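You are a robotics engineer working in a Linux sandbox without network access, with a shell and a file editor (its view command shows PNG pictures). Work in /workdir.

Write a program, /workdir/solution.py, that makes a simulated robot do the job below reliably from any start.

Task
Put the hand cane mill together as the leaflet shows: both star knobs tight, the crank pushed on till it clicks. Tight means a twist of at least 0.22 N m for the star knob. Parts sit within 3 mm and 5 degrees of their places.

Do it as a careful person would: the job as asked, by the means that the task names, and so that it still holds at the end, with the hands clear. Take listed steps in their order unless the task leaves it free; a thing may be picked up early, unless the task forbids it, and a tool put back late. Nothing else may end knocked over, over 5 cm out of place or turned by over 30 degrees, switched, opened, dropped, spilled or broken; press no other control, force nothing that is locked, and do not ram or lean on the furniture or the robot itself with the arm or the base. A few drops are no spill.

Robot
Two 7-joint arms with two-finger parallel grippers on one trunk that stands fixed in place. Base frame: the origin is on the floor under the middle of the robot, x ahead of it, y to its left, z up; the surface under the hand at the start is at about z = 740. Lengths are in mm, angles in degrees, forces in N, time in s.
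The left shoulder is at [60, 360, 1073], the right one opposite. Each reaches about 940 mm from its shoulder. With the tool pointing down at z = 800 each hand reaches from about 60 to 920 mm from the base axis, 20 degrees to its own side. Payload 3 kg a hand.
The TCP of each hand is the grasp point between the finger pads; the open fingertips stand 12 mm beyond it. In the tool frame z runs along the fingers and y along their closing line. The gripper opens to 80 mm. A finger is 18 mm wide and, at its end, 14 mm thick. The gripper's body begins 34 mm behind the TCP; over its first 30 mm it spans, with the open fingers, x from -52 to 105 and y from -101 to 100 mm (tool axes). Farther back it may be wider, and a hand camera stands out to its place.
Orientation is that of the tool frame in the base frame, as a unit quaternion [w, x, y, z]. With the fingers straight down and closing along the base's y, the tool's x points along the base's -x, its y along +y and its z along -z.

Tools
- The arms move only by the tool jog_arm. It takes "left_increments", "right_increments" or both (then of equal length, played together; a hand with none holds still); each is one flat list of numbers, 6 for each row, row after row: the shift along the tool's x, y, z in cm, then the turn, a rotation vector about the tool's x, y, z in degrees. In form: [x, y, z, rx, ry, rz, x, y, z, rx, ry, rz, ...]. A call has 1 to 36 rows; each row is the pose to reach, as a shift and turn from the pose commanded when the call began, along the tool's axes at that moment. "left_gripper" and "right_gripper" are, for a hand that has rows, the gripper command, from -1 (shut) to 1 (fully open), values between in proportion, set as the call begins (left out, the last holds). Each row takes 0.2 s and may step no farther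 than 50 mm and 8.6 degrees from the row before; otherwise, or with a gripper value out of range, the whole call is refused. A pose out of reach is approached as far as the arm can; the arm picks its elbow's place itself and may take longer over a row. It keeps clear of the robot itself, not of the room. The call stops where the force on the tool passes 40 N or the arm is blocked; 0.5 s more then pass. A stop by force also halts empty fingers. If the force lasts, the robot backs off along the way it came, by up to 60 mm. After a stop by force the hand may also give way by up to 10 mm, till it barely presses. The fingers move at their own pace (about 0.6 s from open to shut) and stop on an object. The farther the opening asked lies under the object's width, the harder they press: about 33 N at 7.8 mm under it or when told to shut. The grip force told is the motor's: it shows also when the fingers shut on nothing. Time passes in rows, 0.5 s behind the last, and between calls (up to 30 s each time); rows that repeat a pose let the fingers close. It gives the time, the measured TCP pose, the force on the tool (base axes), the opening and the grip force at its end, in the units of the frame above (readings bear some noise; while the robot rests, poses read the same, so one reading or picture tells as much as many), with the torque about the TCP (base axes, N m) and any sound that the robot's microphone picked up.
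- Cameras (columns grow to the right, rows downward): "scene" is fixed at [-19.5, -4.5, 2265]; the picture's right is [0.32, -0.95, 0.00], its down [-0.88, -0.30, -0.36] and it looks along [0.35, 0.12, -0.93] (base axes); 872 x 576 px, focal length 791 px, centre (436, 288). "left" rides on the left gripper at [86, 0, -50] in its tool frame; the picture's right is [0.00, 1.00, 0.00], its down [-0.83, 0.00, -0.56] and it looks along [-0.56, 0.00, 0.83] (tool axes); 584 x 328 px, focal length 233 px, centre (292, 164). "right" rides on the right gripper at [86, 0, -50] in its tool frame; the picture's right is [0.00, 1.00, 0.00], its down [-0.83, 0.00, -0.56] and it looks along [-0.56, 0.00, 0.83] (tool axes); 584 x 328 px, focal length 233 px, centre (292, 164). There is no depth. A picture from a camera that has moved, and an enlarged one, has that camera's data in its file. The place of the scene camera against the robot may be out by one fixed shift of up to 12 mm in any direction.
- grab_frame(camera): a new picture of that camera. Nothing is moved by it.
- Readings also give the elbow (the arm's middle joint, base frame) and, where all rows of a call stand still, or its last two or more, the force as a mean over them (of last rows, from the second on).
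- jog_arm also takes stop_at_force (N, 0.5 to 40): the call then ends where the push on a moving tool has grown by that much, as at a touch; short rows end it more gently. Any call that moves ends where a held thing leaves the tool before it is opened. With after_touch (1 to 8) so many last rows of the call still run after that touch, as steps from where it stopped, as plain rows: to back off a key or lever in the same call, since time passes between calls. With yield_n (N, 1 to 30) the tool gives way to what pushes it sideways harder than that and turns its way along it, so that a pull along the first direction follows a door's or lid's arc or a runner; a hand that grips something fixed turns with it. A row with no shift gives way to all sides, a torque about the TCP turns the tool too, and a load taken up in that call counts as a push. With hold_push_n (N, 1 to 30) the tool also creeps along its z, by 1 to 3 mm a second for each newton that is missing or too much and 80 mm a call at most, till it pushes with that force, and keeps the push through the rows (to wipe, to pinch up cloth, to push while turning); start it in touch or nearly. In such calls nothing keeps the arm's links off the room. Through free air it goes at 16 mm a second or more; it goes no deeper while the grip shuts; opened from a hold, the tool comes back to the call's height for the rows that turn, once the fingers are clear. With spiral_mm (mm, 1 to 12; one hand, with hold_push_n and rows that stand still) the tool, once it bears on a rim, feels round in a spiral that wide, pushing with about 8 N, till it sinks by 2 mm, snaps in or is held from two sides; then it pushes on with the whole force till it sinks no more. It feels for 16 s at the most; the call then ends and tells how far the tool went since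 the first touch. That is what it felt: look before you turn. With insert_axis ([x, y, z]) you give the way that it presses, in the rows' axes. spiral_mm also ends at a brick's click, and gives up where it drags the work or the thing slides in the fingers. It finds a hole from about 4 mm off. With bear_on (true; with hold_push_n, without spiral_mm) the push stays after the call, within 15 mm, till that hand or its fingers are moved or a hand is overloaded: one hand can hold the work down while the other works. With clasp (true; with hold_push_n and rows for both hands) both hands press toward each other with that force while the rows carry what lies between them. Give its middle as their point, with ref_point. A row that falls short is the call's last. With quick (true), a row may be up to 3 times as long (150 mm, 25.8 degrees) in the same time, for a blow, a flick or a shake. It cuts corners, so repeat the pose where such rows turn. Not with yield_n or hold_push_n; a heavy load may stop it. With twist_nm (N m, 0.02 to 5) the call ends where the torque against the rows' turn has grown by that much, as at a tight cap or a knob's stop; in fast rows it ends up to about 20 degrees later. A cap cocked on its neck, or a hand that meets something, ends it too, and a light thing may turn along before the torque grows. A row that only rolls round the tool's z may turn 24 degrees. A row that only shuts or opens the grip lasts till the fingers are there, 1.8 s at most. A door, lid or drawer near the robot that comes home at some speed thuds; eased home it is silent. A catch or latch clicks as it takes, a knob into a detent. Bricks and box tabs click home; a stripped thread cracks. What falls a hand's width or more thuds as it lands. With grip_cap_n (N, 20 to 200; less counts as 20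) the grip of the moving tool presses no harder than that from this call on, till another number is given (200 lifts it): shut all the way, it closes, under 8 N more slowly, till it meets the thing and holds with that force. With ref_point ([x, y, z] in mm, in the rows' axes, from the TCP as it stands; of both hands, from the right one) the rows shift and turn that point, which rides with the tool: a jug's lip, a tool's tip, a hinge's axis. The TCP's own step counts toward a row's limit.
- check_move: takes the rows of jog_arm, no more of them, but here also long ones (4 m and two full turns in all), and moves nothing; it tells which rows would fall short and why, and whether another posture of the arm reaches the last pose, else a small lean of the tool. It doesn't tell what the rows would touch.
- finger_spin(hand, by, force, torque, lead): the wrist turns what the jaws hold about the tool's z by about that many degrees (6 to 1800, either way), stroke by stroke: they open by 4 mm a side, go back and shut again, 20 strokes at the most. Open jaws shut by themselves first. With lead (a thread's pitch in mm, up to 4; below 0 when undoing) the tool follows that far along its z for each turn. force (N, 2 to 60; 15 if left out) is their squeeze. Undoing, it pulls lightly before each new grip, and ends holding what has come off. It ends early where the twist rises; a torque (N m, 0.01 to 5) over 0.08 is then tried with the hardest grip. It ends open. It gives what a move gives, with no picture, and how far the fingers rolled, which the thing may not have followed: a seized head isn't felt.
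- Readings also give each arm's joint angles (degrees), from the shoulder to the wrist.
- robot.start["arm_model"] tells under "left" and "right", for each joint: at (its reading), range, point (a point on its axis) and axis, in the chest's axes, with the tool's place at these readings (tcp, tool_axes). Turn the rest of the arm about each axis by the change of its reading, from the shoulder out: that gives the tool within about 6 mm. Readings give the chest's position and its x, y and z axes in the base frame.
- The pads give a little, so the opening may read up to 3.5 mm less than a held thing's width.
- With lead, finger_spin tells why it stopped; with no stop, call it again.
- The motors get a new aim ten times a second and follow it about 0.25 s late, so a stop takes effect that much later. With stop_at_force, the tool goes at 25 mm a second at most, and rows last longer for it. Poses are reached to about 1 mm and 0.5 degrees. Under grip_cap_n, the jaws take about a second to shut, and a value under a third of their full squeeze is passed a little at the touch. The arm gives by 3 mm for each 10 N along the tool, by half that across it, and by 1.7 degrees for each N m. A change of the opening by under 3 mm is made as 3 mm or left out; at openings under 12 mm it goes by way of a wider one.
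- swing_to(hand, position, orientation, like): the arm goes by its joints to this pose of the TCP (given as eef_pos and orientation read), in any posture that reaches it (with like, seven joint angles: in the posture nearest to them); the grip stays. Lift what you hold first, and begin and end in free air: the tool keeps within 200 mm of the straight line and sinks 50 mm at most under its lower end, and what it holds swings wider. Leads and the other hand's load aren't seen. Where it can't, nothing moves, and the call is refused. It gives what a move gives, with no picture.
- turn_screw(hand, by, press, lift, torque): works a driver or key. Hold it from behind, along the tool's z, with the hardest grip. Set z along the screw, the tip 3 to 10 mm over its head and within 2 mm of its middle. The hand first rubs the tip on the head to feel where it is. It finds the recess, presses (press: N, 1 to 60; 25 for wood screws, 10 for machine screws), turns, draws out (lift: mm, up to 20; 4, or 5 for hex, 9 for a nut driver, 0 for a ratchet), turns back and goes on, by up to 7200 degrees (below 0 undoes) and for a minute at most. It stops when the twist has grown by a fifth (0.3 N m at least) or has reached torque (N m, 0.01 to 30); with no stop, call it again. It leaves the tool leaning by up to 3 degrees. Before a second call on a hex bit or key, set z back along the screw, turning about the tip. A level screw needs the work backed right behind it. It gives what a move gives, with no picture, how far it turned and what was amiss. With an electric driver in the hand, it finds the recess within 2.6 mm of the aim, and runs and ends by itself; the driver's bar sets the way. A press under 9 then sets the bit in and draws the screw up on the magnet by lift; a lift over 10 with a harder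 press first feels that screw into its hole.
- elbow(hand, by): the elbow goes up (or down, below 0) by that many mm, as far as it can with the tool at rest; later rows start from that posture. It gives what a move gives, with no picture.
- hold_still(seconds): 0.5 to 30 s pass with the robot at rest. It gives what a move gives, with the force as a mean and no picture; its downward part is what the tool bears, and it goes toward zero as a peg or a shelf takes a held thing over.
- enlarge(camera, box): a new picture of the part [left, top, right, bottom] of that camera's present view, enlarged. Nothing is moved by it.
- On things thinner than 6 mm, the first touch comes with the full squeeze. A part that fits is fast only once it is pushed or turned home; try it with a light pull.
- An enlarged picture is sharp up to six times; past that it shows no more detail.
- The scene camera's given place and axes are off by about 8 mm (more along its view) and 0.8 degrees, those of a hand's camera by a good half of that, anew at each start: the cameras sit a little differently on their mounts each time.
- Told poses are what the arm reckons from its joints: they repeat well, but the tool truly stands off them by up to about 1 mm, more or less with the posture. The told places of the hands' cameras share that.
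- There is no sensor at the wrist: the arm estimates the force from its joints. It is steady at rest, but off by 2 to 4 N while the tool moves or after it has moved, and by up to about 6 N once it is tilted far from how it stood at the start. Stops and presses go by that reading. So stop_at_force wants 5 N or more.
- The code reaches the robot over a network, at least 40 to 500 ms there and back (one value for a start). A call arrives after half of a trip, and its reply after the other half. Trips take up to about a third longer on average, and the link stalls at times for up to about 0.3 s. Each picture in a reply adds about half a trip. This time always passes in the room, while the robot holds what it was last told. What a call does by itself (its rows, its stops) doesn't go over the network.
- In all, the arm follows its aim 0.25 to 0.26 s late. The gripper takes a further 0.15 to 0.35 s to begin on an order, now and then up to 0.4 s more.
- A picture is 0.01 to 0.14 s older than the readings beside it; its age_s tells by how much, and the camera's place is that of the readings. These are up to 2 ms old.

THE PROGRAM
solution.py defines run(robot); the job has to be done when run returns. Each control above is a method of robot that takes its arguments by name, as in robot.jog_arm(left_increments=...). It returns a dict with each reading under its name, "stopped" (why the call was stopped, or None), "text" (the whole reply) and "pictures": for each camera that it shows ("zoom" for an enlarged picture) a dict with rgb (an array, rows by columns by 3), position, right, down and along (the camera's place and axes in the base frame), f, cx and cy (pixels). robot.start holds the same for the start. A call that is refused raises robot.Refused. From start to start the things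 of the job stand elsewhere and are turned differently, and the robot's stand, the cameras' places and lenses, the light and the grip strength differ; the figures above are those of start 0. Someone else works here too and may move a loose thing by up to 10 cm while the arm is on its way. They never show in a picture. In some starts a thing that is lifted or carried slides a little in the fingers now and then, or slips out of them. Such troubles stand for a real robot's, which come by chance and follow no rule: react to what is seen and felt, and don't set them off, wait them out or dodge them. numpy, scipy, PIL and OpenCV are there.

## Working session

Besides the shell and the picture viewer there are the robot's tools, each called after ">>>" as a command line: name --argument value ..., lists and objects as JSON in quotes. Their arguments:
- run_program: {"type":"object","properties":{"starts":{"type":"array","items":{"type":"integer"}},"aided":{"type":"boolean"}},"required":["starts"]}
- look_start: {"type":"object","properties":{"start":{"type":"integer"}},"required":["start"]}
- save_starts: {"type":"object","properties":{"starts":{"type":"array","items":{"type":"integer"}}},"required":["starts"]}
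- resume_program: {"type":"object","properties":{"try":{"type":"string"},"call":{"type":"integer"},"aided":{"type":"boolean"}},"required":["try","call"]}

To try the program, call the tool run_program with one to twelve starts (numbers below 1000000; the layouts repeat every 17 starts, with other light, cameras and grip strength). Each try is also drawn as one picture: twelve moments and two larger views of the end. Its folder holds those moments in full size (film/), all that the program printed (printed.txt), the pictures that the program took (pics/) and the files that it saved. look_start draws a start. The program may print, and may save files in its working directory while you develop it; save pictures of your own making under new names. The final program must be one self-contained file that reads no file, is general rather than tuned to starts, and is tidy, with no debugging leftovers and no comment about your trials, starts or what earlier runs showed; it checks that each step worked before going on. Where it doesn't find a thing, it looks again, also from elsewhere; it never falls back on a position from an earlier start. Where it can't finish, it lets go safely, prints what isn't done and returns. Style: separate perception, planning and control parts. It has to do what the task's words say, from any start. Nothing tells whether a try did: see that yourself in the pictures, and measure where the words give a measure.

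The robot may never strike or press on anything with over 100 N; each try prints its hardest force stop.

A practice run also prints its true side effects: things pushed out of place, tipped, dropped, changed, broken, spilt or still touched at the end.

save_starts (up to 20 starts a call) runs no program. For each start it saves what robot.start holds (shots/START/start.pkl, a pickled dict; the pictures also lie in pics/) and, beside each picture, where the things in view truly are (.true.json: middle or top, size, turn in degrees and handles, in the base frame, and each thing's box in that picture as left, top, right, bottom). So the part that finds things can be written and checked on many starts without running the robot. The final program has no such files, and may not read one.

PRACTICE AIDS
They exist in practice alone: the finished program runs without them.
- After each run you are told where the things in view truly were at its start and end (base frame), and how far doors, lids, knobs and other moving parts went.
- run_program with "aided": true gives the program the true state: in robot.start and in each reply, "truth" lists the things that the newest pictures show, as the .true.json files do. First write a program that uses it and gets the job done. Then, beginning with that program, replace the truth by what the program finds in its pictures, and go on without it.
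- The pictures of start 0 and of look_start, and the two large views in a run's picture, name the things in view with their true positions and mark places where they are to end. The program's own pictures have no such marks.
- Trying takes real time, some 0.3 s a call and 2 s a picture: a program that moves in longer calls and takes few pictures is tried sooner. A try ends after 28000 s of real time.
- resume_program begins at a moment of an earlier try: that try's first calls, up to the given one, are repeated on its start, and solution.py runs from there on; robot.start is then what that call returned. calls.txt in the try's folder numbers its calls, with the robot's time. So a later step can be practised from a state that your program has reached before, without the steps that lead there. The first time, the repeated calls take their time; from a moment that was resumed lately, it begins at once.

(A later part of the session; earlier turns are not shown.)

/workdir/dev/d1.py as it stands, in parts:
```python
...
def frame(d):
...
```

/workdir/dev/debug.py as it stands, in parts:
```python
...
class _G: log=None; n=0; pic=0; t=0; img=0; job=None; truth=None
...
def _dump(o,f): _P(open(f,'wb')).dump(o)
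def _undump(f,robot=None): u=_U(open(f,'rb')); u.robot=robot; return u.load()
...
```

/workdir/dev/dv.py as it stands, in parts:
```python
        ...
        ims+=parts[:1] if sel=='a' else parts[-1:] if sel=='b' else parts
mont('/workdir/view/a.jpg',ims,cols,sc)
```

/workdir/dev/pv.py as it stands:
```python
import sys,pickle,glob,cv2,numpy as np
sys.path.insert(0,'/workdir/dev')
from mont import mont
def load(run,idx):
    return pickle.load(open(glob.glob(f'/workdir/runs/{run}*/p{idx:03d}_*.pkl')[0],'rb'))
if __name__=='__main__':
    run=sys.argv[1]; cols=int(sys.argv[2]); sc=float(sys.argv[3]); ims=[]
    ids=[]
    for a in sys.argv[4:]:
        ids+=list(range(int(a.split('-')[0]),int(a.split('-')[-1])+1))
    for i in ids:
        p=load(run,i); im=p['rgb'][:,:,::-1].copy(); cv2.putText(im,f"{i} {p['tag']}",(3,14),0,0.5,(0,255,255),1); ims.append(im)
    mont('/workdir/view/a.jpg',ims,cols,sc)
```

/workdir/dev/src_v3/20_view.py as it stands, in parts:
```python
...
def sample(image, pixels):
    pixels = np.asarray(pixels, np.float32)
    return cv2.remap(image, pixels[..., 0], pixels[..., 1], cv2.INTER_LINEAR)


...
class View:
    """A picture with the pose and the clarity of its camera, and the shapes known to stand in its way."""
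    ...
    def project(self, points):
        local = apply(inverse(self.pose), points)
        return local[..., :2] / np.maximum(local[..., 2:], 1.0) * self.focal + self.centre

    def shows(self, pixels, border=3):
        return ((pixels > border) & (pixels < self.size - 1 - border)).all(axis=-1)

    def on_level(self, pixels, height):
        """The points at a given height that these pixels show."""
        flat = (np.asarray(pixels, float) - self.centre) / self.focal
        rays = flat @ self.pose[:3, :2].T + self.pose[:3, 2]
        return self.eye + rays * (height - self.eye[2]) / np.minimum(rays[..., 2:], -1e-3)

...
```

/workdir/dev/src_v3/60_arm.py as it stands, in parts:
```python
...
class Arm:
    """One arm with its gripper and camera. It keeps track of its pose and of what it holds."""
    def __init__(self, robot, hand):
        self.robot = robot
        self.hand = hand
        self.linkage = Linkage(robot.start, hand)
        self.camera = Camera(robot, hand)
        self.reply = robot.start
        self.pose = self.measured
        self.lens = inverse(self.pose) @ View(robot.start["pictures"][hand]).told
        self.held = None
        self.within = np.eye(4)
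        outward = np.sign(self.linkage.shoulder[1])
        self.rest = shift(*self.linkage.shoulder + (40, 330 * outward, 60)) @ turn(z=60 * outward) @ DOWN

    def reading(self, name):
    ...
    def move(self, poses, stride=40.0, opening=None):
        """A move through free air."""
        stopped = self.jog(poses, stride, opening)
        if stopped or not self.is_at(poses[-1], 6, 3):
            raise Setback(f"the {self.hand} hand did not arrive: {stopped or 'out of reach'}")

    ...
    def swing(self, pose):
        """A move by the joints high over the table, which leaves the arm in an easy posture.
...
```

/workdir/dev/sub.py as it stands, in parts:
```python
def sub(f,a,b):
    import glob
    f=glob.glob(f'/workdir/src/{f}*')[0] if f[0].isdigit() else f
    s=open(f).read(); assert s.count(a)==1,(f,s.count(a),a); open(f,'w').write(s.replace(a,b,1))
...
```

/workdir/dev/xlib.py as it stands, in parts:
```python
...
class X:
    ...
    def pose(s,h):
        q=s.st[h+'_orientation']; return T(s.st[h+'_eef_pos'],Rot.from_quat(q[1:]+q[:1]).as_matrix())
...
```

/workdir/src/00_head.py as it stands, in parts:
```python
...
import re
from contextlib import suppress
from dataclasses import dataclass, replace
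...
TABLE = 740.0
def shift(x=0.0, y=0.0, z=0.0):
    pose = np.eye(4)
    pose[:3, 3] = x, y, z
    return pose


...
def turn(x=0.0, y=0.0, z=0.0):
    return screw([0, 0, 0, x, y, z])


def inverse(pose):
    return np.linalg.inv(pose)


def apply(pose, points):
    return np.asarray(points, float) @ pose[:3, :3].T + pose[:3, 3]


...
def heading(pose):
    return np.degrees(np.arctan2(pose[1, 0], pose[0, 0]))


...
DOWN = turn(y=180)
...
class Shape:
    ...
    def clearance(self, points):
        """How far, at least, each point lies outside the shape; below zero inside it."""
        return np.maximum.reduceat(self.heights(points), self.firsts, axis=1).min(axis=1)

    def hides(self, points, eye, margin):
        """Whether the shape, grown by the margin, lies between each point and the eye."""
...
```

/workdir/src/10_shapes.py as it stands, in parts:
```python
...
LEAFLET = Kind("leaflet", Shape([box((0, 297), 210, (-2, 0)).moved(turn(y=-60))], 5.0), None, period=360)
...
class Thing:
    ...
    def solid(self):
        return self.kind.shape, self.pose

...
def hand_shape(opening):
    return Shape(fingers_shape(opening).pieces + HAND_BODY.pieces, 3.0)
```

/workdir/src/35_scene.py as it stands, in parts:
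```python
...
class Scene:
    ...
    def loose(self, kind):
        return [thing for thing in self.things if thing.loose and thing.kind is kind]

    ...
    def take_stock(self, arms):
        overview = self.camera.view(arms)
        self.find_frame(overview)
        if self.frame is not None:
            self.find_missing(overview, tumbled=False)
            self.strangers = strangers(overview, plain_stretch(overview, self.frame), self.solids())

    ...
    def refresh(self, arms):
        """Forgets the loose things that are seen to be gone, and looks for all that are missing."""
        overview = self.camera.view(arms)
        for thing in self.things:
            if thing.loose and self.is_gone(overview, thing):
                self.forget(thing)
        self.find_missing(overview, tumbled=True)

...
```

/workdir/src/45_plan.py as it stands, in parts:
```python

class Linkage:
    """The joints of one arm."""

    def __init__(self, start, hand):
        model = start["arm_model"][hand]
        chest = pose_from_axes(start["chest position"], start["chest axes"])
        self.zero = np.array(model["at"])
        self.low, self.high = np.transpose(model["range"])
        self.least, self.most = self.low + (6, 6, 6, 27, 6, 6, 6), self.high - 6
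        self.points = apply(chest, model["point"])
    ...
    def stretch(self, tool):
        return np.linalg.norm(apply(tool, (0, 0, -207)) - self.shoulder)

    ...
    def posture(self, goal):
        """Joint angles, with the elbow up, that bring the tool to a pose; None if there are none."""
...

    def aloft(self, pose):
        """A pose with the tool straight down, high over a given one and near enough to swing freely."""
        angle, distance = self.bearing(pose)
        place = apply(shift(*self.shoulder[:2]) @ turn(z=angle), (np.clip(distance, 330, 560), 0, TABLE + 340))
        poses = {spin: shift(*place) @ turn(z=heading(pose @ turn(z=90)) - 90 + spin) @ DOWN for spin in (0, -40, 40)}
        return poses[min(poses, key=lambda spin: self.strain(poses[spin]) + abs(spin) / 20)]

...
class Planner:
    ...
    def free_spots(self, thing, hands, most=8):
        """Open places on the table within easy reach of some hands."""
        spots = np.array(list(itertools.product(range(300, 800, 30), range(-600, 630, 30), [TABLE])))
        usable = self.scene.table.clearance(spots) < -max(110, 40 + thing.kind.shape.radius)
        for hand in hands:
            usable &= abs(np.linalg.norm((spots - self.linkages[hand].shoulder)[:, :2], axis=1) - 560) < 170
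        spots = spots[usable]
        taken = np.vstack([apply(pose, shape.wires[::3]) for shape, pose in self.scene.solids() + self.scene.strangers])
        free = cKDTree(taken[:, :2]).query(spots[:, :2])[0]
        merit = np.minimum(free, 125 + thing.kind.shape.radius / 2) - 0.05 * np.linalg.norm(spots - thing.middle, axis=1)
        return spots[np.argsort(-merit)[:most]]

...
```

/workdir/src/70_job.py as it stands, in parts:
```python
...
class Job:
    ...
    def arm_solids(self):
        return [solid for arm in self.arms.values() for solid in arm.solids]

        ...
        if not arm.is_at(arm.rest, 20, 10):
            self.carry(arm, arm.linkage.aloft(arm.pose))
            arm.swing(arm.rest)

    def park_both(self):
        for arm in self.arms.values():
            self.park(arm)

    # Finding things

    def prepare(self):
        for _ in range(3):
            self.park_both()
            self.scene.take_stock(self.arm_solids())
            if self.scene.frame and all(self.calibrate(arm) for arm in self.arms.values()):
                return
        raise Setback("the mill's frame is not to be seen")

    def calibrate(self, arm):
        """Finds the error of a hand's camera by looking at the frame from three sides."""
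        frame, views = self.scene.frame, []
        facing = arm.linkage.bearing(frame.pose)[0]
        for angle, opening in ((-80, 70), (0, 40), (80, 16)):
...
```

```bash
cd /workdir && cat dev/s1.py dev/lib.py dev/build.sh && cat dev/hooks.py dev/debug.py dev/x2.py && ls dev runs | head -120
```

```text
from lib import *; from lib import _undump
class FakeCam:
    def __init__(c,s):
        c.P=P=scene_pics(s); c.big=np.zeros((1728,2620,3),np.uint8); c.n=0
        for p in P[1:]:
            x,y=int(1308-p['cx']),int(864-p['cy']); c.big[y:y+576,x:x+872]=p['rgb']
    def view(c,b=()): return View(c.P[0],blockers=b)
    def close_up(c,ov,spot,radius):
        c.n+=1
        if radius*ov.scale(spot)*3>400: return ov
        u,v=(ov.project(spot)+.5)*3; x=int(np.clip(u-436,0,2616-872)); y=int(np.clip(v-288,0,1728-576))
        return View({**c.P[1],'rgb':c.big[y:y+576,x:x+872],'cx':1308-x,'cy':864-y})
if __name__=='__main__':
  st=pickle.load(open('shots/0/start.pkl','rb'))
  class R: start=st
  arms=[]
  for h in('left','right'):
    a=Arm(R,h); arms+=[a.linkage.solid(a.linkage.posture(a.rest)),(hand_shape(80),a.rest)]
  for s in map(int,sys.argv[1:]):
    sc=Scene(None); sc.camera=FakeCam(s); T=truth(s); t=time.time(); sc.take_stock(arms); out=[]
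    for th in sc.things:
        c=[x for x in T if x['name']==th.kind.name]; e=''
        if c:
            x=min(c,key=lambda x:np.linalg.norm(x['centre']-th.middle)); p=th.kind.period; a=(heading(th.pose)-x['yaw']+p/2)%p-p/2
            if abs(a)>3 or np.linalg.norm(th.middle-x['centre'])>38: out.append(f"{th.kind.name} {th.score:.2f} {(th.middle-x['centre']).round(0)} {a:.0f}")
    print(s,'missing',[k.name for f in FAMILIES for k in sc.missing(f)],out,'zooms',sc.camera.n,'%.0fs'%(time.time()-t),flush=True)
    sc.camera=None; _undump.__globals__['_dump'](sc,f'dev/scene{s}.pkl')
import sys,glob,pickle,json,time,os; sys.path.insert(0,'/workdir/dev')
from pv import load; from mont import mont
for f in sorted(glob.glob('/workdir/src/*.py')): exec(compile(open(f).read(),f,'exec'))
np.set_printoptions(suppress=True,precision=2,linewidth=170)
def draw(view,items,z=1,col=(255,0,255)):
    im=cv2.resize(view.rgb[:,:,::-1],None,fx=z,fy=z,interpolation=cv2.INTER_CUBIC)
    im=np.clip(im*max(1,100/im.mean()),0,255).astype(np.uint8)
    for shape,pose in items:
        for u,v in (view.outline(shape,pose,most=4000)[1]+.5)*z: im[int(v),int(u)]=col
    return im
def scene_pics(s):
    return [pickle.load(open(f,'rb')) for f in sorted(glob.glob(f'/workdir/runs/007_start{s}/p0*.pkl'))]
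def truth(s): return json.load(open(f'/workdir/shots/{s}/pics/000_scene.true.json'))['things']

_dbg=open('/workdir/dev/debug.py').read(); exec(_dbg[:_dbg.index('_run=run')])
def dbg(run,i): return _undump(f"/workdir/runs/{run.replace('_','_start')}/dbg/{i:03d}.pkl")
def level(p,z): return shift(*p[:2,3],z)@turn(z=heading(p))
V=_v
import re
def entries(run,pat):
    for f in sorted(glob.glob(f'/workdir/runs/{run}_start*/log.txt')):
        r=f.split('/')[-2].replace('start','')
        for l in open(f):
            if re.match(pat,l) and (m:=re.search(r'<(\d+)>',l)): yield r,int(m[1]),l.strip()
def picture(run,name):
    f=f"/workdir/runs/{run.replace('_','_start')}/pics/{name}"; j=json.load(open(f+'.json')); j['rgb']=cv2.imread(f+'.png')[:,:,::-1].copy(); return j
#!/bin/bash
# build.sh final | build.sh [STOP] [RESUME_PKL] [EXP]
cd /workdir
cat src/*.py > solution.py
if [ "$1" != final ]; then
  cat dev/debug.py >> solution.py
  R=${2:+/workdir/$2}; X=${3:+/workdir/$3}
  echo "_STOP=${1:-99}; _RESUME='$R'; _EXP='$X'" >> solution.py
fi
python3 -c "exec(open('solution.py').read())"
def _state(s,seats):
    _G.job=s; i=[k for k,x in enumerate(LEAFLET_STEPS) if seats[0] in x][0]
    if all(x in s.filled for x in seats): return
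    s.__dict__.pop('prepare',None); _dump(s,f'state{i:02d}_c{_G.n}.pkl'); _log(f'==== STEP {i} {seats[0].kind.name} call {_G.n} t {_G.t}')
    if i>=_STOP: raise SystemExit('stop')
_wrap(Job,'do_step',_state)
_wrap(Job,'prepare',lambda s:setattr(_G,'job',s))
_wrap(Setback,'__init__',lambda s,*a:_log('!! SETBACK',*a))
_wrap(Scene,'take_stock',None,lambda r,b,s,*a:_log('stock',' '.join(f"{t.kind.name[:4]}{t.score*100:.0f}" for t in s.things),'strangers',[(_v(sh.middle[:2],0),round(sh.radius)) for sh,_ in s.strangers]))
_wrap(Scene,'refresh',lambda s,*a:list(s.things),lambda r,b,s,*a:[_log('refresh','gone' if t in b else 'new',t.kind.name,_v(t.middle,0),'%.2f'%t.score,'up',_v(t.pose[2,:3]),_tr(t)) for t in b+s.things if (t in b)!=(t in s.things)])
_wrap(globals(),'calibrate',None,lambda r,b,views,fr:_log('calib',_v(unscrew(r[0]),2),'frame',_v(unscrew(r[1]),2),'score %.2f'%rated(views,FRAME,r[1]).score,_shot('cal',views,[(FRAME.shape,r[1])],fr)))
_wrap(Scene,'inspect',None,lambda r,b,s,views,th:_log('inspect',th.kind.name[:6],'' if r.kind is th.kind else '->'+r.kind.name,'%.2f'%r.score,_d(th.pose,r.pose),_tr(r),_shot('insp',views,[r.solid],(s,th))))
_wrap(globals(),'held_pose',None,lambda r,b,views,th,tool,op,others:_log('held',th.kind.name[:6],'%.2f'%r.score,_v(unscrew(inverse(tool)@r.pose@inverse(th.pose)@tool)),_tr(r),_shot('held',views,[r.solid],(th,tool,others))))
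_wrap(Scene,'remeasure',None,lambda r,b,s,views,th:_log('remeasure',th.kind.name[:6],r is not th.pose,_d(th.pose,r)))
_wrap(Scene,'touch_up',lambda s,v,th:th.pose,lambda r,b,s,views,th:_log('touch_up',th.kind.name[:6],_d(b,th.pose)))
_wrap(Scene,'confirm',lambda s,v,th,*a:th.pose,lambda r,b,s,views,th,*a:_log('confirm',th.kind.name[:6],r,'%.2f'%th.score,'vis %.2f'%share_in_sight(views[0].eye,th,s.solids(th)+views[0].blockers),_d(b,th.pose),_tr(th),_shot('conf',views,[th.solid],(s,th,b))))
_wrap(Scene,'leads',None,lambda r,b,s,views,kind:_log('leads',kind.name[:6],[_v(p,0) for p in r],_shot('leads',views,[],(s,kind))))
_wrap(Scene,'identify',None,lambda r,b,s,views,kind,spot,g:_log('identify',kind.name[:6],_v(spot,0),r,*((s.things[-1].kind.name[:6],'%.2f'%s.things[-1].score,_v(s.things[-1].middle,0),'up',_v(s.things[-1].pose[2,:3],2),_tr(s.things[-1])) if r else ()),_shot('id',views,[s.things[-1].solid]*int(r),(s,kind,spot,g,r))))
_wrap(Planner,'next_transfer',None,lambda p,b,*a:_log('PLAN',p.thing.kind.name,p.hand,'seat' if p.seat else 'MOVE','from',_v(p.take.pose[:2,3],0),'to',_v(p.leave.pose[:3,3],0),'cost %.0f+%.0f'%(p.take.cost,p.leave.cost),'w',p.grip.width,'lean %.0f'%lean(p.take.pose@p.grip.pose)))


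# ---------------- development hooks (not part of the final program) ----------------
import pickle as _pk, time as _tm, traceback as _tb, os as _os, io as _io, resource as _rs
cv2.setNumThreads(1)
np.set_printoptions(suppress=True, precision=2, linewidth=200)
class _G: log=None; n=0; pic=0; t=0; img=0; job=None; truth=None
def _log(*a):
    if _G.log is None: _G.log=open('log.txt','w',buffering=1)
    print(*a,file=_G.log)
def _v(x,d=1): return '['+' '.join(f'{v:.{d}f}' for v in np.ravel(x))+']'
class _Robot:
    def __init__(s,r): s._r=r; s.start=r.start; s.Refused=r.Refused
    def __getattr__(s,name):
        def f(**kw):
            _G.n+=1
            try: r=getattr(s._r,name)(**kw)
            except s._r.Refused as e: _log(f'  {_G.n} {name} REFUSED',e); raise
            _G.t=r.get('time',_G.t); _G.truth=r.get('truth') or _G.truth
            if name not in('grab_frame','enlarge'):
                h=kw.get('hand') or ('left' if 'left_increments' in kw else 'right')
                inc=kw.get(h+'_increments',[]); opt={k.replace(h+'_',''):(round(v,2) if isinstance(v,float) else v) for k,v in kw.items() if not k.endswith('increments') and k not in('hand','position','orientation','like')}
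                extra={k:v for k,v in r.items() if not k.startswith(('left_','right_','chest','text','truth','pictures','time')) and 'joints allow' not in k and not k.startswith('stopped in') and name!='elbow' and v is not None}
                _log(f"  {_G.n} {_G.t:.0f}s {h[0]} {name[:5]} n{len(inc)//6}",opt or '',_v(r[h+'_eef_pos']),'F',_v(r[h+'_force'],0),'M',_v(r[h+'_moment'],2),'w',r[h+'_grip_width'],'q',_v(r[h+'_joint angles'],0),('## '+str(extra).replace('the force on the tool changed by as much as was asked','TOUCH').replace('; the commanded pose is now the measured one','').replace('''; the commanded pose now lies on the row's line, as far along as the tool got''','')) if extra else '')
            return r
        return f
_CONST={}
def _consts():
    if not _CONST:
        for k,v in list(globals().items()):
            if isinstance(v,Kind): _CONST['k'+v.name]=v; _CONST['s'+v.name]=v.shape
        for i,st in enumerate(LEAFLET_STEPS):
            for j,se in enumerate(st): _CONST[f'seat{i}_{j}']=se
    return _CONST
class _P(_pk.Pickler):
    def persistent_id(s,o):
        if isinstance(o,_Robot): return 'robot'
        if isinstance(o,(Kind,Shape,Seat)):
            for k,v in _consts().items():
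                if v is o: return k
        if isinstance(o,Shape): return ('shape',[(p.corners,p.tint) for p in o.pieces],o.spacing)
        if isinstance(o,View): return ('view',cv2.imencode('.png',o.rgb)[1],o.told,o.pose,o.focal,o.centre,o.blockers,o.clarity)
        if isinstance(o,type) and o.__name__ in globals() and o.__module__==Shape.__module__: return ('class',o.__name__)
class _U(_pk.Unpickler):
    robot=None
    def persistent_load(s,k):
        if k=='robot': return s.robot
        if isinstance(k,str): return _consts()[k]
        if k[0]=='class': return globals()[k[1]]
        if k[0]=='shape': return Shape([Piece(*p) for p in k[1]],k[2])
        v=View.__new__(View); v.rgb=cv2.imdecode(k[1],1); v.told,v.pose,v.focal,v.centre,v.blockers,v.clarity=(*k[2:],1.0)[:6]; v.size=np.array(v.rgb.shape[1::-1]); return v
def _dump(o,f): _P(open(f,'wb')).dump(o)
def _undump(f,robot=None): u=_U(open(f,'rb')); u.robot=robot; return u.load()
def _shot(tag,views,solids,data=None):
    _os.makedirs('dbg',exist_ok=True); _G.img+=1; ims=[]
    for v in views:
        im=v.rgb[:,:,::-1]; im=np.clip(im*max(1,100/im.mean()),0,255).astype(np.uint8)
        for sh,po in solids:
            for u,w in v.outline(sh,po,most=1500)[1]+.5: im[int(w),int(u)]=(255,0,255)
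        cv2.putText(im,f'{_G.img} {tag}',(3,12),0,.45,(0,255,255)); ims.append(im)
    cv2.imwrite(f'dbg/{_G.img:03d}.jpg',np.hstack(ims),[1,88])
    if data is not None: _dump((views,data),f'dbg/{_G.img:03d}.pkl')
    return f'<{_G.img}>'
def _wrap(owner,name,before=None,after=None):
    d=owner if isinstance(owner,dict) else None
    if not (name in d if d else hasattr(owner,name)): return
    f=d[name] if d else getattr(owner,name)
    def g(*a,**k):
        b=before(*a,**k) if before else None
        r=f(*a,**k)
        if after: after(r,b,*a,**k)
        return r
    if d: d[name]=g
    else: setattr(owner,name,g)
def _d(a,b): return _v(unscrew(inverse(a)@b))
def _tr(th):
    c=[x for x in _G.truth or [] if x['name']==th.kind.name]
    if not c: return ''
    x=min(c,key=lambda x:np.linalg.norm(x['centre']-th.middle)); return f"truth-est {_v(x['centre']-th.middle)} tilt {x['tilt']}"
def _hooks():
    exec(open('/workdir/dev/hooks.py').read(),globals())
_run=run
def run(robot):
    _hooks(); r=_Robot(robot); t0=_tm.time()
    try:
        if _RESUME:
            job=_undump(_RESUME,r); _G.job=job; _G.n=int(_RESUME.split('_c')[-1].split('.')[0])
            if _EXP: exec(open(_EXP).read(),{**globals(),'job':job,'robot':r})
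            else:
                job.prepare=lambda:None; globals()['Job']=lambda r:job; _run(r)
        else:
            if _EXP: exec(open(_EXP).read(),globals())
            _run(r)
    except BaseException as e:
        _log(_tb.format_exc()); print('EXC',repr(e)[:300])
    print('filled',len(_G.job.filled),'cpu %.0f wall %.0f rss %d'%(_tm.process_time(),_tm.time()-t0,_rs.getrusage(0).ru_maxrss/1024))
LEAFLET_STEPS[:]=[LEAFLET_STEPS[10]]
_old=Job.tuck_in
def _tuck(job,arm):
    for i in range(4):
        _old(job,arm); _log('TUCKED',i,_v(unscrew(inverse(job.transfer.leave.pose)@arm.held.pose)))
        job.sight(arm); _log('SEEN',i,_v(unscrew(inverse(job.transfer.leave.pose)@arm.held.pose)))
        if i<3:
            p=arm.pose; arm.feel([shift(z=30)@p,shift(5*(i-1),8,60)@p]); arm.feel([shift(z=16)@p])
Job.tuck_in=_tuck
_wrap(globals(),'tucking',lambda h,s:_log('TRY',s))
ATTEMPTS=5
dev:
ba0.py
build.sh
c1.py
cov.py
ctx.sh
d1.py
d2.py
d3.py
debug.py
dims.py
dims2.py
dv.py
e1.py
e2.py
e3.py
e4.py
ev.py
hooks.py
lay0.pkl
lay1.pkl
lay10.pkl
lay11.pkl
lay2.pkl
lay3.pkl
lay4.pkl
lay5.pkl
lay6.pkl
lay7.pkl
lay8.pkl
lay9.pkl
lg.sh
lib.py
m1.py
m2.py
m3.py
mont.py
mounts1.pkl
p1.py
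p2.py
pv.py
py
s1.py
scene0.pkl
scene1.pkl
scene10.pkl
scene11.pkl
scene2.pkl
scene3.pkl
scene4.pkl
scene5.pkl
scene6.pkl
scene7.pkl
scene8.pkl
scene9.pkl
src_v1
src_v2
src_v3
stats.py
sub.py
t.py
x1.py
x2.py
xlib.py

runs:
002_start1
003_start1
004_start1
005_start0
006_start0
007_start0
007_start1
007_start10
007_start11
007_start2
007_start3
007_start4
007_start5
007_start6
007_start7
007_start8
007_start9
008_start10
008_start11
009_start10
009_start11
010_start11
011_start10
011_start3
011_start7
012_start10
013_start10
014_start10
015_start1
015_start3
015_start7
016_start1
017_start7
018_start7
019_start7
020_start7
021_start7
022_start7
023_start7
024_start0
024_start10
024_start12
024_start13
024_start14
024_start15
024_start16
024_start3
025_start0
025_start12
025_start13
025_start14
025_start15
025_start16
025_start2
```

```bash
cd /workdir && cat > dev/t.py <<'E'
from lib import *
ims=[]
xs=np.arange(1500,-1100,-8); ys=np.arange(1500,-1500,-8)
G=np.stack(np.meshgrid(xs,ys,400,indexing='ij'),-1)[:,:,0].astype(float)
rows=[]
for s in range(17,57):
    st=pickle.load(open(f'shots/{s}/start.pkl','rb')); v=View(st['pictures']['scene'])
    c=[v.shows(v.project(np.array([-400.,y,400]))) for y in (720,-720)]
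    if any(c):
        im=sample(v.rgb[:,:,::-1].copy(),v.project(G)); im=np.clip(im*max(1,100/v.rgb.mean()),0,255).astype(np.uint8)
        for sg in (1,-1):
            for b in (130,150):
                x,y=60+560*np.cos(np.radians(b)),sg*(360+560*np.sin(np.radians(b)))
                cv2.circle(im,(int((1500-y)/8),int((1500-x)/8)),4,(0,0,255),1)
        cv2.putText(im,str(s),(3,15),0,.5,(0,255,255)); ims.append(im)
print(len(ims))
ims=ims[:12]
while len(ims)%4: ims.append(ims[0]*0)
cv2.imwrite('view/a.jpg',np.vstack([np.hstack(ims[i:i+4]) for i in range(0,len(ims),4)]))
E
dev/py dev/t.py
```

```text
3
```

View /workdir/view/a.jpg

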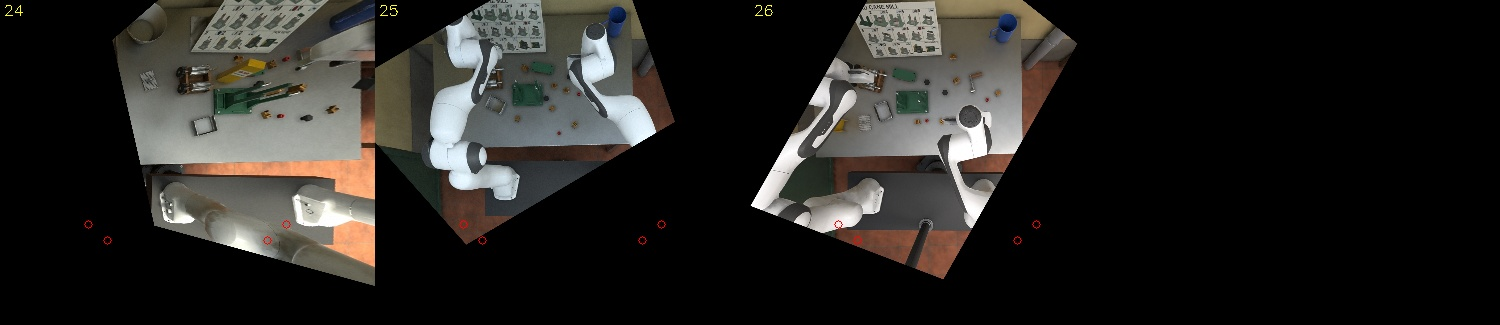

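```bash
cd /workdir && cat > dev/t.py <<'E'
from lib import *
st0=pickle.load(open('shots/0/start.pkl','rb'))
L={h:Linkage(st0,h) for h in('left','right')}
pts=np.array(list(itertools.product(range(300,900,50),range(-600,650,50),[TABLE])),float)
eyes={}
for f in glob.glob('shots/*/pics/000_scene.json'):
    j=json.load(open(f)); eyes[int(f.split('/')[1])]=np.array(j['position'])
side=sorted(s for s in eyes if eyes[s][2]<1800); over=[s for s in eyes if s not in side]
print(side)
for b,d,z in [(83,330,1133),(120,560,1080),(140,560,1080),(155,560,1080),(155,450,1080),(140,560,1000),(155,560,1000),(140,640,1000),(120,640,1000),(150,560,900)]:
    S={}
    for h,l in L.items():
        o=np.sign(l.shoulder[1]); p=shift(*l.shoulder[:2])@turn(z=b*o)@shift(d,0,z)@turn(z=-23*o)@DOWN
        q=l.posture(p)
        S[h]=[l.solid(q),(hand_shape(80),p)] if q is not None else None
    if None in S.values(): print(b,d,z,'none'); continue
    def occ(s): return int(100*np.any([sh.hides(apply(inverse(p),pts),apply(inverse(p),eyes[s]),0) for h in S for sh,p in S[h]],axis=0).mean())
    print((b,d,z),[occ(s) for s in side],'overhead max',max(map(occ,over)), sorted(map(occ,over))[-8:])
E
dev/py dev/t.py
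```

```text
[18, 19, 23, 24, 30, 35, 36, 44, 47, 2002, 5005, 312012]
(83, 330, 1133) [100, 0, 97, 0, 82, 100, 17, 9, 0, 0, 79, 35] overhead max 1 [0, 0, 0, 0, 0, 0, 0, 1]
(120, 560, 1080) [44, 0, 20, 0, 19, 20, 0, 0, 0, 0, 1, 0] overhead max 0 [0, 0, 0, 0, 0, 0, 0, 0]
(140, 560, 1080) [21, 0, 9, 0, 15, 12, 0, 0, 0, 0, 0, 0] overhead max 0 [0, 0, 0, 0, 0, 0, 0, 0]
(155, 560, 1080) [16, 0, 6, 0, 13, 9, 0, 0, 0, 0, 0, 0] overhead max 0 [0, 0, 0, 0, 0, 0, 0, 0]
(155, 450, 1080) [39, 0, 28, 0, 21, 25, 0, 0, 0, 0, 8, 4] overhead max 1 [0, 0, 0, 0, 0, 0, 1, 1]
(140, 560, 1000) [16, 0, 3, 0, 13, 8, 0, 0, 0, 0, 0, 0] overhead max 0 [0, 0, 0, 0, 0, 0, 0, 0]
(155, 560, 1000) [10, 0, 0, 0, 11, 5, 0, 0, 0, 0, 0, 0] overhead max 0 [0, 0, 0, 0, 0, 0, 0, 0]
(140, 640, 1000) [1, 0, 0, 0, 6, 0, 0, 0, 0, 0, 0, 0] overhead max 0 [0, 0, 0, 0, 0, 0, 0, 0]
(120, 640, 1000) [22, 0, 0, 0, 15, 8, 0, 0, 0, 0, 0, 0] overhead max 0 [0, 0, 0, 0, 0, 0, 0, 0]
(150, 560, 900) [2, 0, 0, 0, 7, 0, 0, 0, 0, 0, 0, 0] overhead max 0 [0, 0, 0, 0, 0, 0, 0, 0]
```

```bash
cd /workdir && cp -r src dev/src_v4 && cat > dev/t.py <<'E'
from sub import *
sub('45','''    def aloft(self, pose):''','''    def aside(self, angle, distance, height):
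        """A pose with the tool straight down, swung round to the arm's own side."""
        outward = np.sign(self.shoulder[1])
        swung = shift(*self.shoulder[:2]) @ turn(z=angle * outward)
        return swung @ shift(distance, 0, height) @ turn(z=-23 * outward) @ DOWN

    def shade(self, pose, eye):
        """The share of the work on the table that the arm in a pose hides from an eye."""
        return self.solid(self.posture(pose))[0].hides(WORK_SPOTS, eye, 0).mean()

    def aloft(self, pose):''')
sub('45','''
class Linkage:''','''WORK_SPOTS = np.array(list(itertools.product(range(300, 800, 30), range(-600, 630, 30), [TABLE])))


class Linkage:''')
sub('45','''        spots = np.array(list(itertools.product(range(300, 800, 30), range(-600, 630, 30), [TABLE])))
        usable = self.scene.table.clearance(spots) < -max(110, 40 + thing.kind.shape.radius)
        for hand in hands:
            usable &= abs(np.linalg.norm((spots - self.linkages[hand].shoulder)[:, :2], axis=1) - 560) < 170
        spots = spots[usable]
''','''        usable = self.scene.table.clearance(WORK_SPOTS) < -max(110, 40 + thing.kind.shape.radius)
        for hand in hands:
            usable &= abs(np.linalg.norm((WORK_SPOTS - self.linkages[hand].shoulder)[:, :2], axis=1) - 560) < 170
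        spots = WORK_SPOTS[usable]
''')
sub('60','''        outward = np.sign(self.linkage.shoulder[1])
        self.rest = shift(*self.linkage.shoulder + (40, 330 * outward, 60)) @ turn(z=60 * outward) @ DOWN
''','''        self.rest, self.hideout = self.linkage.aside(83, 330, 1133), self.linkage.aside(140, 640, 1000)
        eye = View(robot.start["pictures"]["scene"]).eye
        self.blocks_view = self.linkage.shade(self.rest, eye) > self.linkage.shade(self.hideout, eye) + 0.02
''')
sub('70','''    # Finding things

    def prepare(self):
        for _ in range(3):
            self.park_both()
            self.scene.take_stock(self.arm_solids())
''','''    @contextmanager
    def arms_out_of_view(self):
        self.park_both()
        blocking = [arm for arm in self.arms.values() if arm.blocks_view]
        for arm in blocking:
            arm.swing(arm.hideout)
        yield
        for arm in blocking:
            arm.swing(arm.rest)

    # Finding things

    def prepare(self):
        for _ in range(3):
            with self.arms_out_of_view():
                self.scene.take_stock(self.arm_solids())
''')
sub('70','''            self.park_both()
            self.scene.refresh(self.arm_solids())
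        for thing in self.scene.loose(kind):''','''            with self.arms_out_of_view():
                self.scene.refresh(self.arm_solids())
        for thing in self.scene.loose(kind):''')
sub('70','''            self.park_both()
            self.scene.refresh(self.arm_solids())
        for _ in''','''            with self.arms_out_of_view():
                self.scene.refresh(self.arm_solids())
        for _ in''')
sub('00','from contextlib import suppress','from contextlib import contextmanager, suppress')
E
dev/py dev/t.py; head -8 src/45_plan.py; tail -3 src/40_steps.py
cat > dev/x3.py <<'E'
# survey only: saves the overview and 4x tiles, and looks round the room
def _save(name,p): _pk.dump({k:p[k] for k in ('rgb','position','right','down','along','f','cx','cy')},open(name+'.pkl','wb'))
def _prep(job):
    _G.job=job; robot=job.scene.camera.robot
    job.park_both()
    if _os.getcwd().endswith(('18','30')):
      for arm in job.arms.values():
        o=np.sign(arm.linkage.shoulder[1])
        _save(f'h_{arm.hand}0',robot.grab_frame(camera=arm.hand)['pictures'][arm.hand])
        for k,(a,t) in enumerate([(60,-70),(110,-70)]):
            with suppress(Setback):
                arm.move([shift(*arm.rest[:3,3])@turn(z=(a+30)*o)@turn(y=t)@DOWN])
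            _save(f'h_{arm.hand}{k+1}',robot.grab_frame(camera=arm.hand)['pictures'][arm.hand])
        arm.swing(arm.rest)
    with job.arms_out_of_view():
        _save('p000',robot.grab_frame(camera='scene')['pictures']['scene'])
        for k,(i,j) in enumerate(itertools.product(range(4),range(4))):
            _save(f'p{k+1:03d}',robot.enlarge(camera='scene',box=[218*i,144*j,218*i+218,144*j+144])['pictures']['zoom'])
        _dump(job.arm_solids(),'arms.pkl')
    raise SystemExit('stop')
Job.prepare=_prep
E
bash dev/build.sh 99 "" dev/x3.py; grep -h -o '"width": [0-9]*\|"cx": [0-9.]*' shots/*/pics/000_scene.json | sort | uniq -c
```

```text
WORK_SPOTS = np.array(list(itertools.product(range(300, 800, 30), range(-600, 630, 30), [TABLE])))


class Linkage:
    """The joints of one arm."""

    def __init__(self, start, hand):
            + all_round(2, itertools.product([9], (-35, 35), (110, 25, 72)), [0, 180], 6)),
    CRANK: all_round(7, [(55, -20, 0)], [0, 180]) + all_round(22.8, [(88.7, -42, 0)], [90, -90], 3),
}
     77 "cx": 436.0
```

>>> run_program --starts '[18]'

```text
start 18: the program ran to its end; ended at 31 s after 35 calls; force stops 0; side effects: none; picture: runs/034_start18/film.png
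truly, at the start (base frame, mm): juice pan middle [342.0, 282.0, 752.0], turned 118.0 degrees; pulp sieve middle [375.0, 444.0, 750.0], turned 60.0 degrees; low bearing block middle [634.0, -34.0, 749.0], turned -81.0 degrees; tall bearing block middle [492.0, -130.0, 764.0], turned 108.0 degrees; pinned bearing block middle [411.0, 114.0, 755.0], turned -169.0 degrees; rubber buffer middle [546.0, -139.0, 748.0], turned 92.0 degrees; low bearing block middle [507.0, -20.0, 749.0], turned -120.0 degrees; tall bearing block middle [608.0, -118.0, 764.0], turned -156.0 degrees; pinned bearing block middle [506.0, -353.0, 755.0], turned 80.0 degrees; rubber buffer middle [821.0, -197.0, 748.0], turned -139.0 degrees; short roller middle [532.0, 328.0, 776.0], turned -4.0 degrees; long roller middle [615.0, 309.0, 776.0], turned -4.0 degrees; bridge plate middle [688.0, 80.0, 759.0], turned -88.0 degrees; gear cover middle [722.0, 432.0, 811.0], turned -164.0 degrees; star knob middle [427.0, -407.0, 754.0], turned -103.0 degrees; star knob middle [701.0, -171.0, 754.0], turned -49.0 degrees
truly, at the end (base frame, mm): low bearing block middle [634.0, -34.0, 749.0], turned -81.0 degrees; tall bearing block middle [492.0, -130.0, 764.0], turned 108.0 degrees; pinned bearing block middle [411.0, 114.0, 755.0], turned -169.0 degrees; rubber buffer middle [546.0, -139.0, 748.0], turned 92.0 degrees; low bearing block middle [507.0, -20.0, 749.0], turned -120.0 degrees; tall bearing block middle [608.0, -118.0, 764.0], turned -156.0 degrees; pinned bearing block middle [506.0, -353.0, 755.0], turned 80.0 degrees; bridge plate middle [688.0, 80.0, 759.0], turned -88.0 degrees; star knob middle [427.0, -407.0, 754.0], turned -103.0 degrees; star knob middle [701.0, -171.0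, 754.0], turned -49.0 degrees; crank middle [668.0, -307.0, 753.0], turned -1.0 degrees
Not fitted: juice pan, pulp sieve, low bearing block, low bearing block, short roller, tall bearing block, tall bearing block, long roller, pinned bearing block, pinned bearing block, rubber buffer, rubber buffer, bridge plate, star knob, star knob, gear cover, crank.
EXC SystemExit('stop')
filled 0 cpu 1 wall 34 rss 112
```

```bash
cd /workdir && cut -c1-170 runs/034_start18/log.txt | head -24; cat > dev/t.py <<'E'
from lib import *
ims=[pickle.load(open(f'runs/034_start18/h_{h}{k}.pkl','rb'))['rgb'][:,:,::-1] for h in('left','right') for k in range(3)]
ims=[np.clip(im*max(1,100/im.mean()),0,255).astype(np.uint8) for im in ims]
a=np.vstack([np.hstack(ims[:3]),np.hstack(ims[3:])])
p=pickle.load(open('runs/034_start18/p000.pkl','rb'))['rgb'][:,:,::-1]
b=np.zeros((576,a.shape[1],3),np.uint8); b[:,:872]=p
cv2.imwrite('view/a.jpg',np.vstack([a,b]))
E
dev/py dev/t.py
```

```text
  1 2s l jog_a n6  [526.1 166.8 1080.3] F [0 3 -1] M [-0.31 0.17 0.01] w 80.0 q [17 -8 5 126 1 62 22] 
  2 5s l swing n0  [100.4 687.8 1133.0] F [3 2 -0] M [-0.24 0.27 0.03] w 80.0 q [-80 -42 -2 147 -1 74 -22] 
  3 7s r jog_a n5  [494.5 -171.8 1080.4] F [2 0 -2] M [-0.02 0.16 0.48] w 80.0 q [15 -13 8 132 2 61 22] 
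  4 10s r swing n0  [99.9 -687.8 1132.7] F [2 1 -1] M [0.21 0.10 -0.05] w 80.0 q [-81 -42 -2 148 -1 74 -22] 
  6 13s l jog_a n10  [100.2 688.2 1133.4] F [3 2 1] M [-0.18 0.22 0.32] w 80.0 q [-133 -99 46 174 81 67 -52] ## {'left hand out of reach, approached as far as the arm can
!! SETBACK the left hand did not arrive: out of reach
  8 14s l jog_a n8  [100.3 688.1 1134.2] F [4 1 1] M [-0.04 0.15 0.39] w 80.0 q [-132 -100 47 174 82 66 -50] ## {'left hand out of reach, approached as far as the arm can
!! SETBACK the left hand did not arrive: out of reach
  10 17s l swing n0  [100.0 687.1 1132.5] F [2 -1 -0] M [0.06 0.25 -0.07] w 80.0 q [-80 -42 -2 148 -1 75 -22] 
  12 21s r jog_a n10  [100.8 -688.7 1133.5] F [1 -0 -0] M [-0.12 0.08 0.07] w 80.0 q [-132 -99 47 174 82 66 -52] ## {'right hand out of reach, approached as far as the ar
!! SETBACK the right hand did not arrive: out of reach
  14 21s r jog_a n8  [101.2 -689.8 1134.6] F [1 0 0] M [-0.05 0.19 0.15] w 80.0 q [-132 -99 47 174 81 65 -50] ## {'right hand out of reach, approached as far as the arm c
!! SETBACK the right hand did not arrive: out of reach
  16 24s r swing n0  [100.6 -687.6 1132.6] F [2 2 -1] M [-0.02 0.36 0.27] w 80.0 q [-80 -42 -2 147 -1 75 -22] 
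  17 27s l swing n0  [-431.3 770.3 999.2] F [2 2 1] M [-0.20 0.28 0.04] w 80.0 q [-137 20 -4 103 2 58 -24] 
  35 31s l swing n0  [100.5 687.5 1132.9] F [0 2 -1] M [-0.25 0.08 0.02] w 80.0 q [-81 -42 -2 148 -2 74 -22] 
Traceback (most recent call last):
  File "solution.py", line 2288, in run
    _run(r)
    ~~~~^^^
  File "solution.py", line 2189, in run
    job.assemble()
    ~~~~~~~~~~~~^^
  File "solution.py", line 2169, in assemble
```

View /workdir/view/a.jpg

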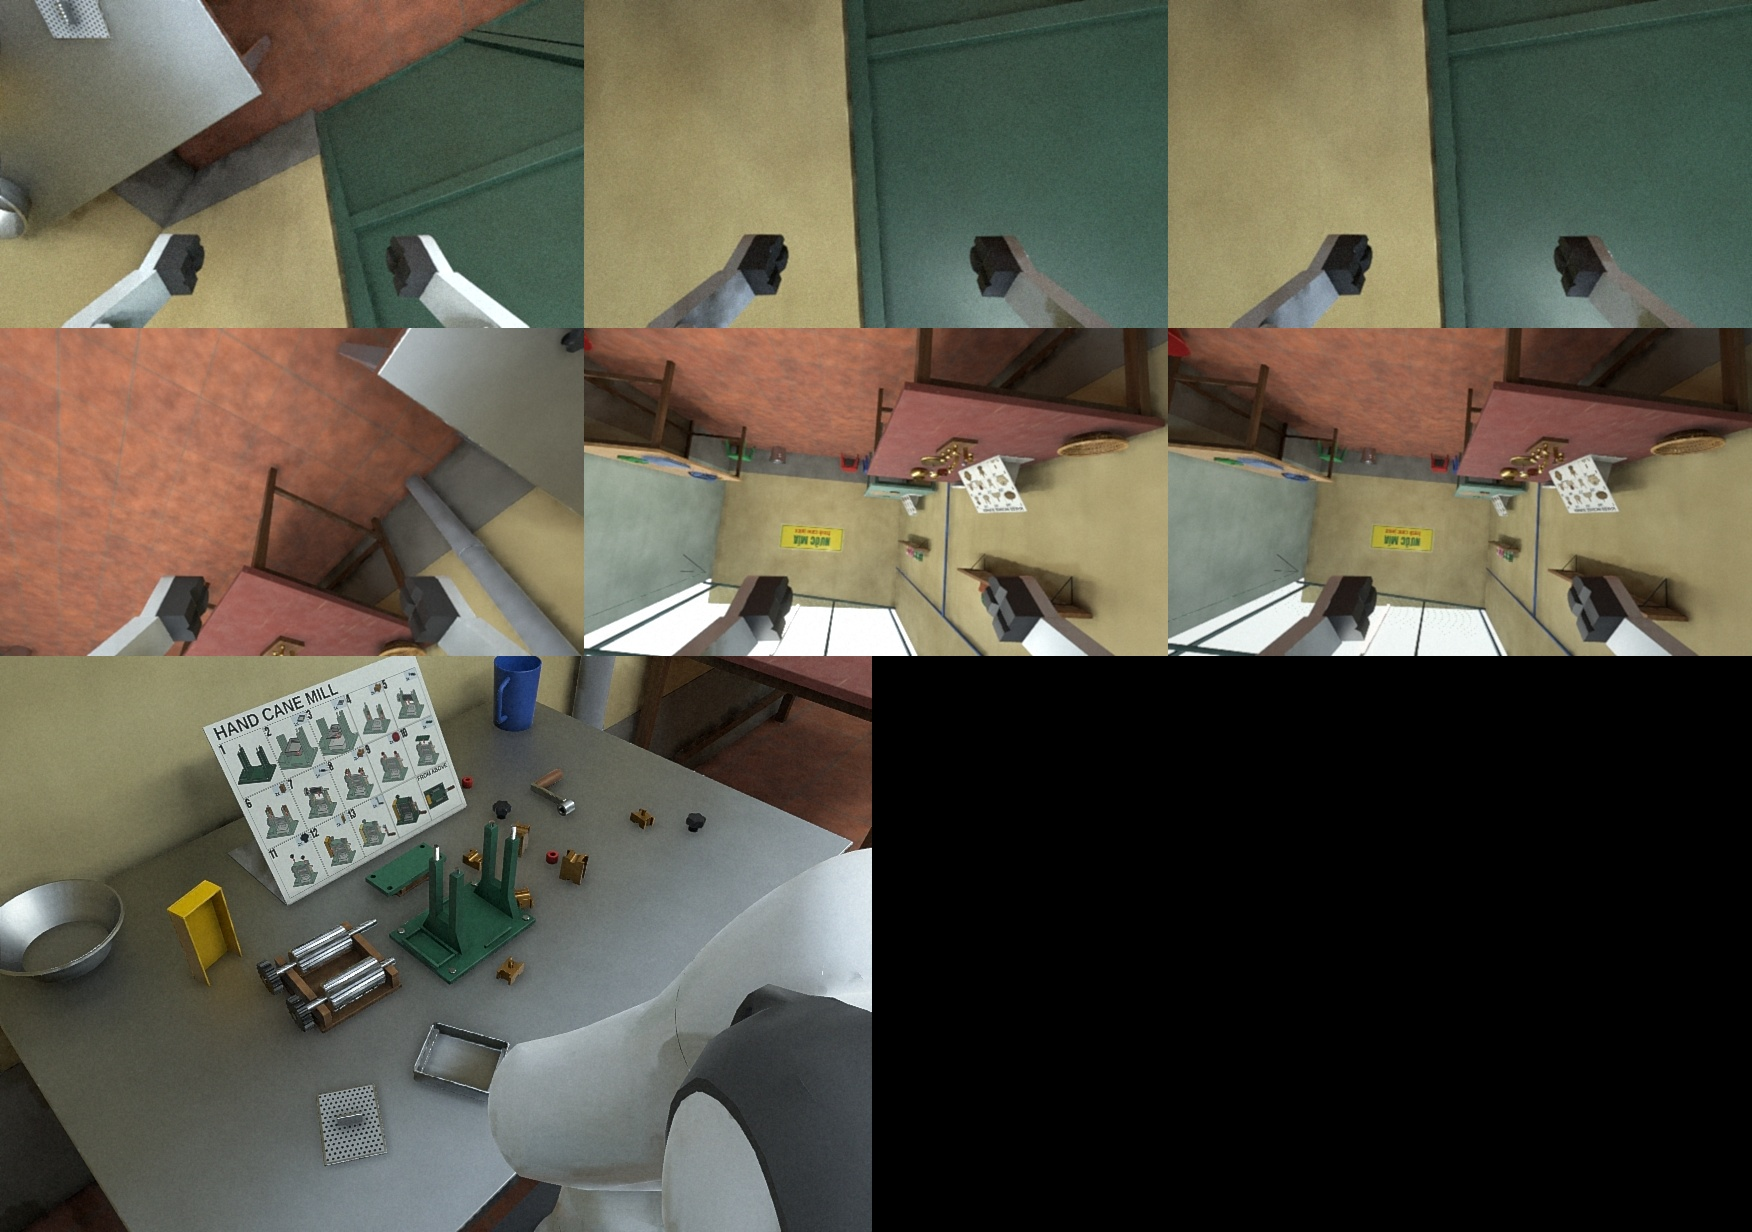

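```bash
cd /workdir && cat > dev/t.py <<'E'
from lib import *
v=View(pickle.load(open('runs/034_start18/h_left0.pkl','rb')))
print('wall foot',v.on_level([(195,168),(315,110),(583,3)],0))
C=np.array([x['centre'] for f in glob.glob('shots/*/pics/000_scene.true.json') for x in json.load(open(f))['things']])
print('parts',C.min(0),C.max(0),np.percentile(C,[2,98],axis=0))
from lib import _undump
for s in range(12):
    sc=_undump(f'dev/scene{s}.pkl'); l=[t for t in sc.things if t.kind is LEAFLET][0]; c=apply(l.pose,l.kind.shape.corners)
    print(s,'frame',sc.frame.pose[:2,3].round(),round(heading(sc.frame.pose)),'leaflet',c.min(0).round(),c.max(0).round(),'table',sc.table.corners.min(0)[:2].round(),sc.table.corners.max(0)[:2].round())
st0=pickle.load(open('shots/0/start.pkl','rb'))
class R: start=st0
for h in('left','right'):
    a=Arm(R,h); l=a.linkage; o=np.sign(l.shoulder[1]); print(l.low,l.high)
    for x,y,z,t in [(450,150,1480,18),(500,150,1450,15),(500,100,1450,15),(480,200,1450,15)]:
        cam=shift(x,y*o,z)@turn(y=-t)@turn(z=90)@DOWN
        tool=cam@inverse(a.lens); print(h,(x,y,z,t),cam[:3,1],tool[:3,2],l.stretch(tool),l.posture(tool))
E
dev/py dev/t.py
```

```text
wall foot [[  998.81  1037.93     0.  ]
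 [  180.26  1073.03     0.  ]
 [-1001.93  1213.79     0.  ]]
parts [ 300. -452.  748.] [898. 702. 811.] [[ 355.   -380.    748.  ]
 [ 853.56  648.    811.  ]]
0 frame [547. 193.] -4 leaflet [806. -23. 740.] [995. 409. 998.] table [ 194. -486.] [1054.  816.]
1 frame [542.  95.] 1 leaflet [ 780. -128.  740.] [930. 292. 998.] table [ 213. -555.] [1040.  716.]
2 frame [602. 183.] -2 leaflet [870.  17. 740.] [1056.  449.  998.] table [ 252. -485.] [1120.  818.]
3 frame [561. 250.] 0 leaflet [775. 104. 740.] [1010.  546.  998.] table [ 232. -483.] [1058.  871.]
4 frame [511. 148.] 0 leaflet [ 766. -134.  740.] [925. 289. 998.] table [ 188. -505.] [1003.  762.]
5 frame [615. 175.] 4 leaflet [ 870. -123.  740.] [1070.  312.  998.] table [ 249. -500.] [1145.  805.]
6 frame [601.  36.] 5 leaflet [812. -66. 740.] [1066.  379.  998.] table [ 234. -636.] [1138.  673.]
7 frame [576.  68.] 2 leaflet [ 840. -107.  740.] [999. 316. 998.] table [ 236. -584.] [1083.  697.]
8 frame [595. 189.] 2 leaflet [860.  93. 740.] [1027.  518.  998.] table [ 253. -479.] [1087.  817.]
9 frame [586.  68.] 1 leaflet [865. -99. 740.] [1032.  327.  998.] table [ 254. -591.] [1089.  681.]
10 frame [562. 189.] 6 leaflet [827.   2. 740.] [1037.  440.  998.] table [ 204. -506.] [1051.  850.]
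11 frame [552. 154.] -2 leaflet [789. -42. 740.] [987. 393. 998.] table [ 204. -520.] [1013.  782.]
[-164.  -99. -164.    6. -164.  -33. -209.] [164.  99. 164. 174. 164. 179. 119.]
left (450, 150, 1480, 18) [-0.95  0.   -0.31] [ 0.79  0.   -0.61] 528.379828184275 [  35.68  -42.04    1.7   129.58  -35.53   52.86 -131.03]
left (500, 150, 1450, 15) [-0.97  0.   -0.26] [ 0.76  0.   -0.65] 535.1106785849498 [  31.5   -35.77    0.97  128.69  -32.56   47.78 -133.92]
left (500, 100, 1450, 15) [-0.97  0.   -0.26] [ 0.76  0.   -0.65] 556.7131566597183 [  38.07  -30.34    0.84  123.75  -37.12   51.15 -126.58]
left (480, 200, 1450, 15) [-0.97  0.   -0.26] [ 0.76  0.   -0.65] 507.45523850349593 [  25.66  -43.61    1.24  134.67  -27.02   46.47 -141.93]
[-164.  -99. -164.    6. -164.  -33. -209.] [164.  99. 164. 174. 164. 179. 119.]
right (450, 150, 1480, 18) [-0.95  0.   -0.31] [ 0.79  0.   -0.61] 526.4744441748581 [  35.65  -42.49    1.72  129.98  -35.4    52.84 -131.09]
right (500, 150, 1450, 15) [-0.97  0.   -0.26] [ 0.76  0.   -0.65] 533.1474560322843 [  31.43  -36.21    1.01  129.1   -32.41   47.73 -134.01]
right (500, 100, 1450, 15) [-0.97  0.   -0.26] [ 0.76  0.   -0.65] 554.6803062179652 [  38.07  -30.78    0.86  124.18  -37.05   51.11 -126.57]
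right (480, 200, 1450, 15) [-0.97  0.   -0.26] [ 0.76  0.   -0.65] 505.61898401422906 [  25.58  -44.06    1.25  135.04  -26.83   46.46 -142.09]
```

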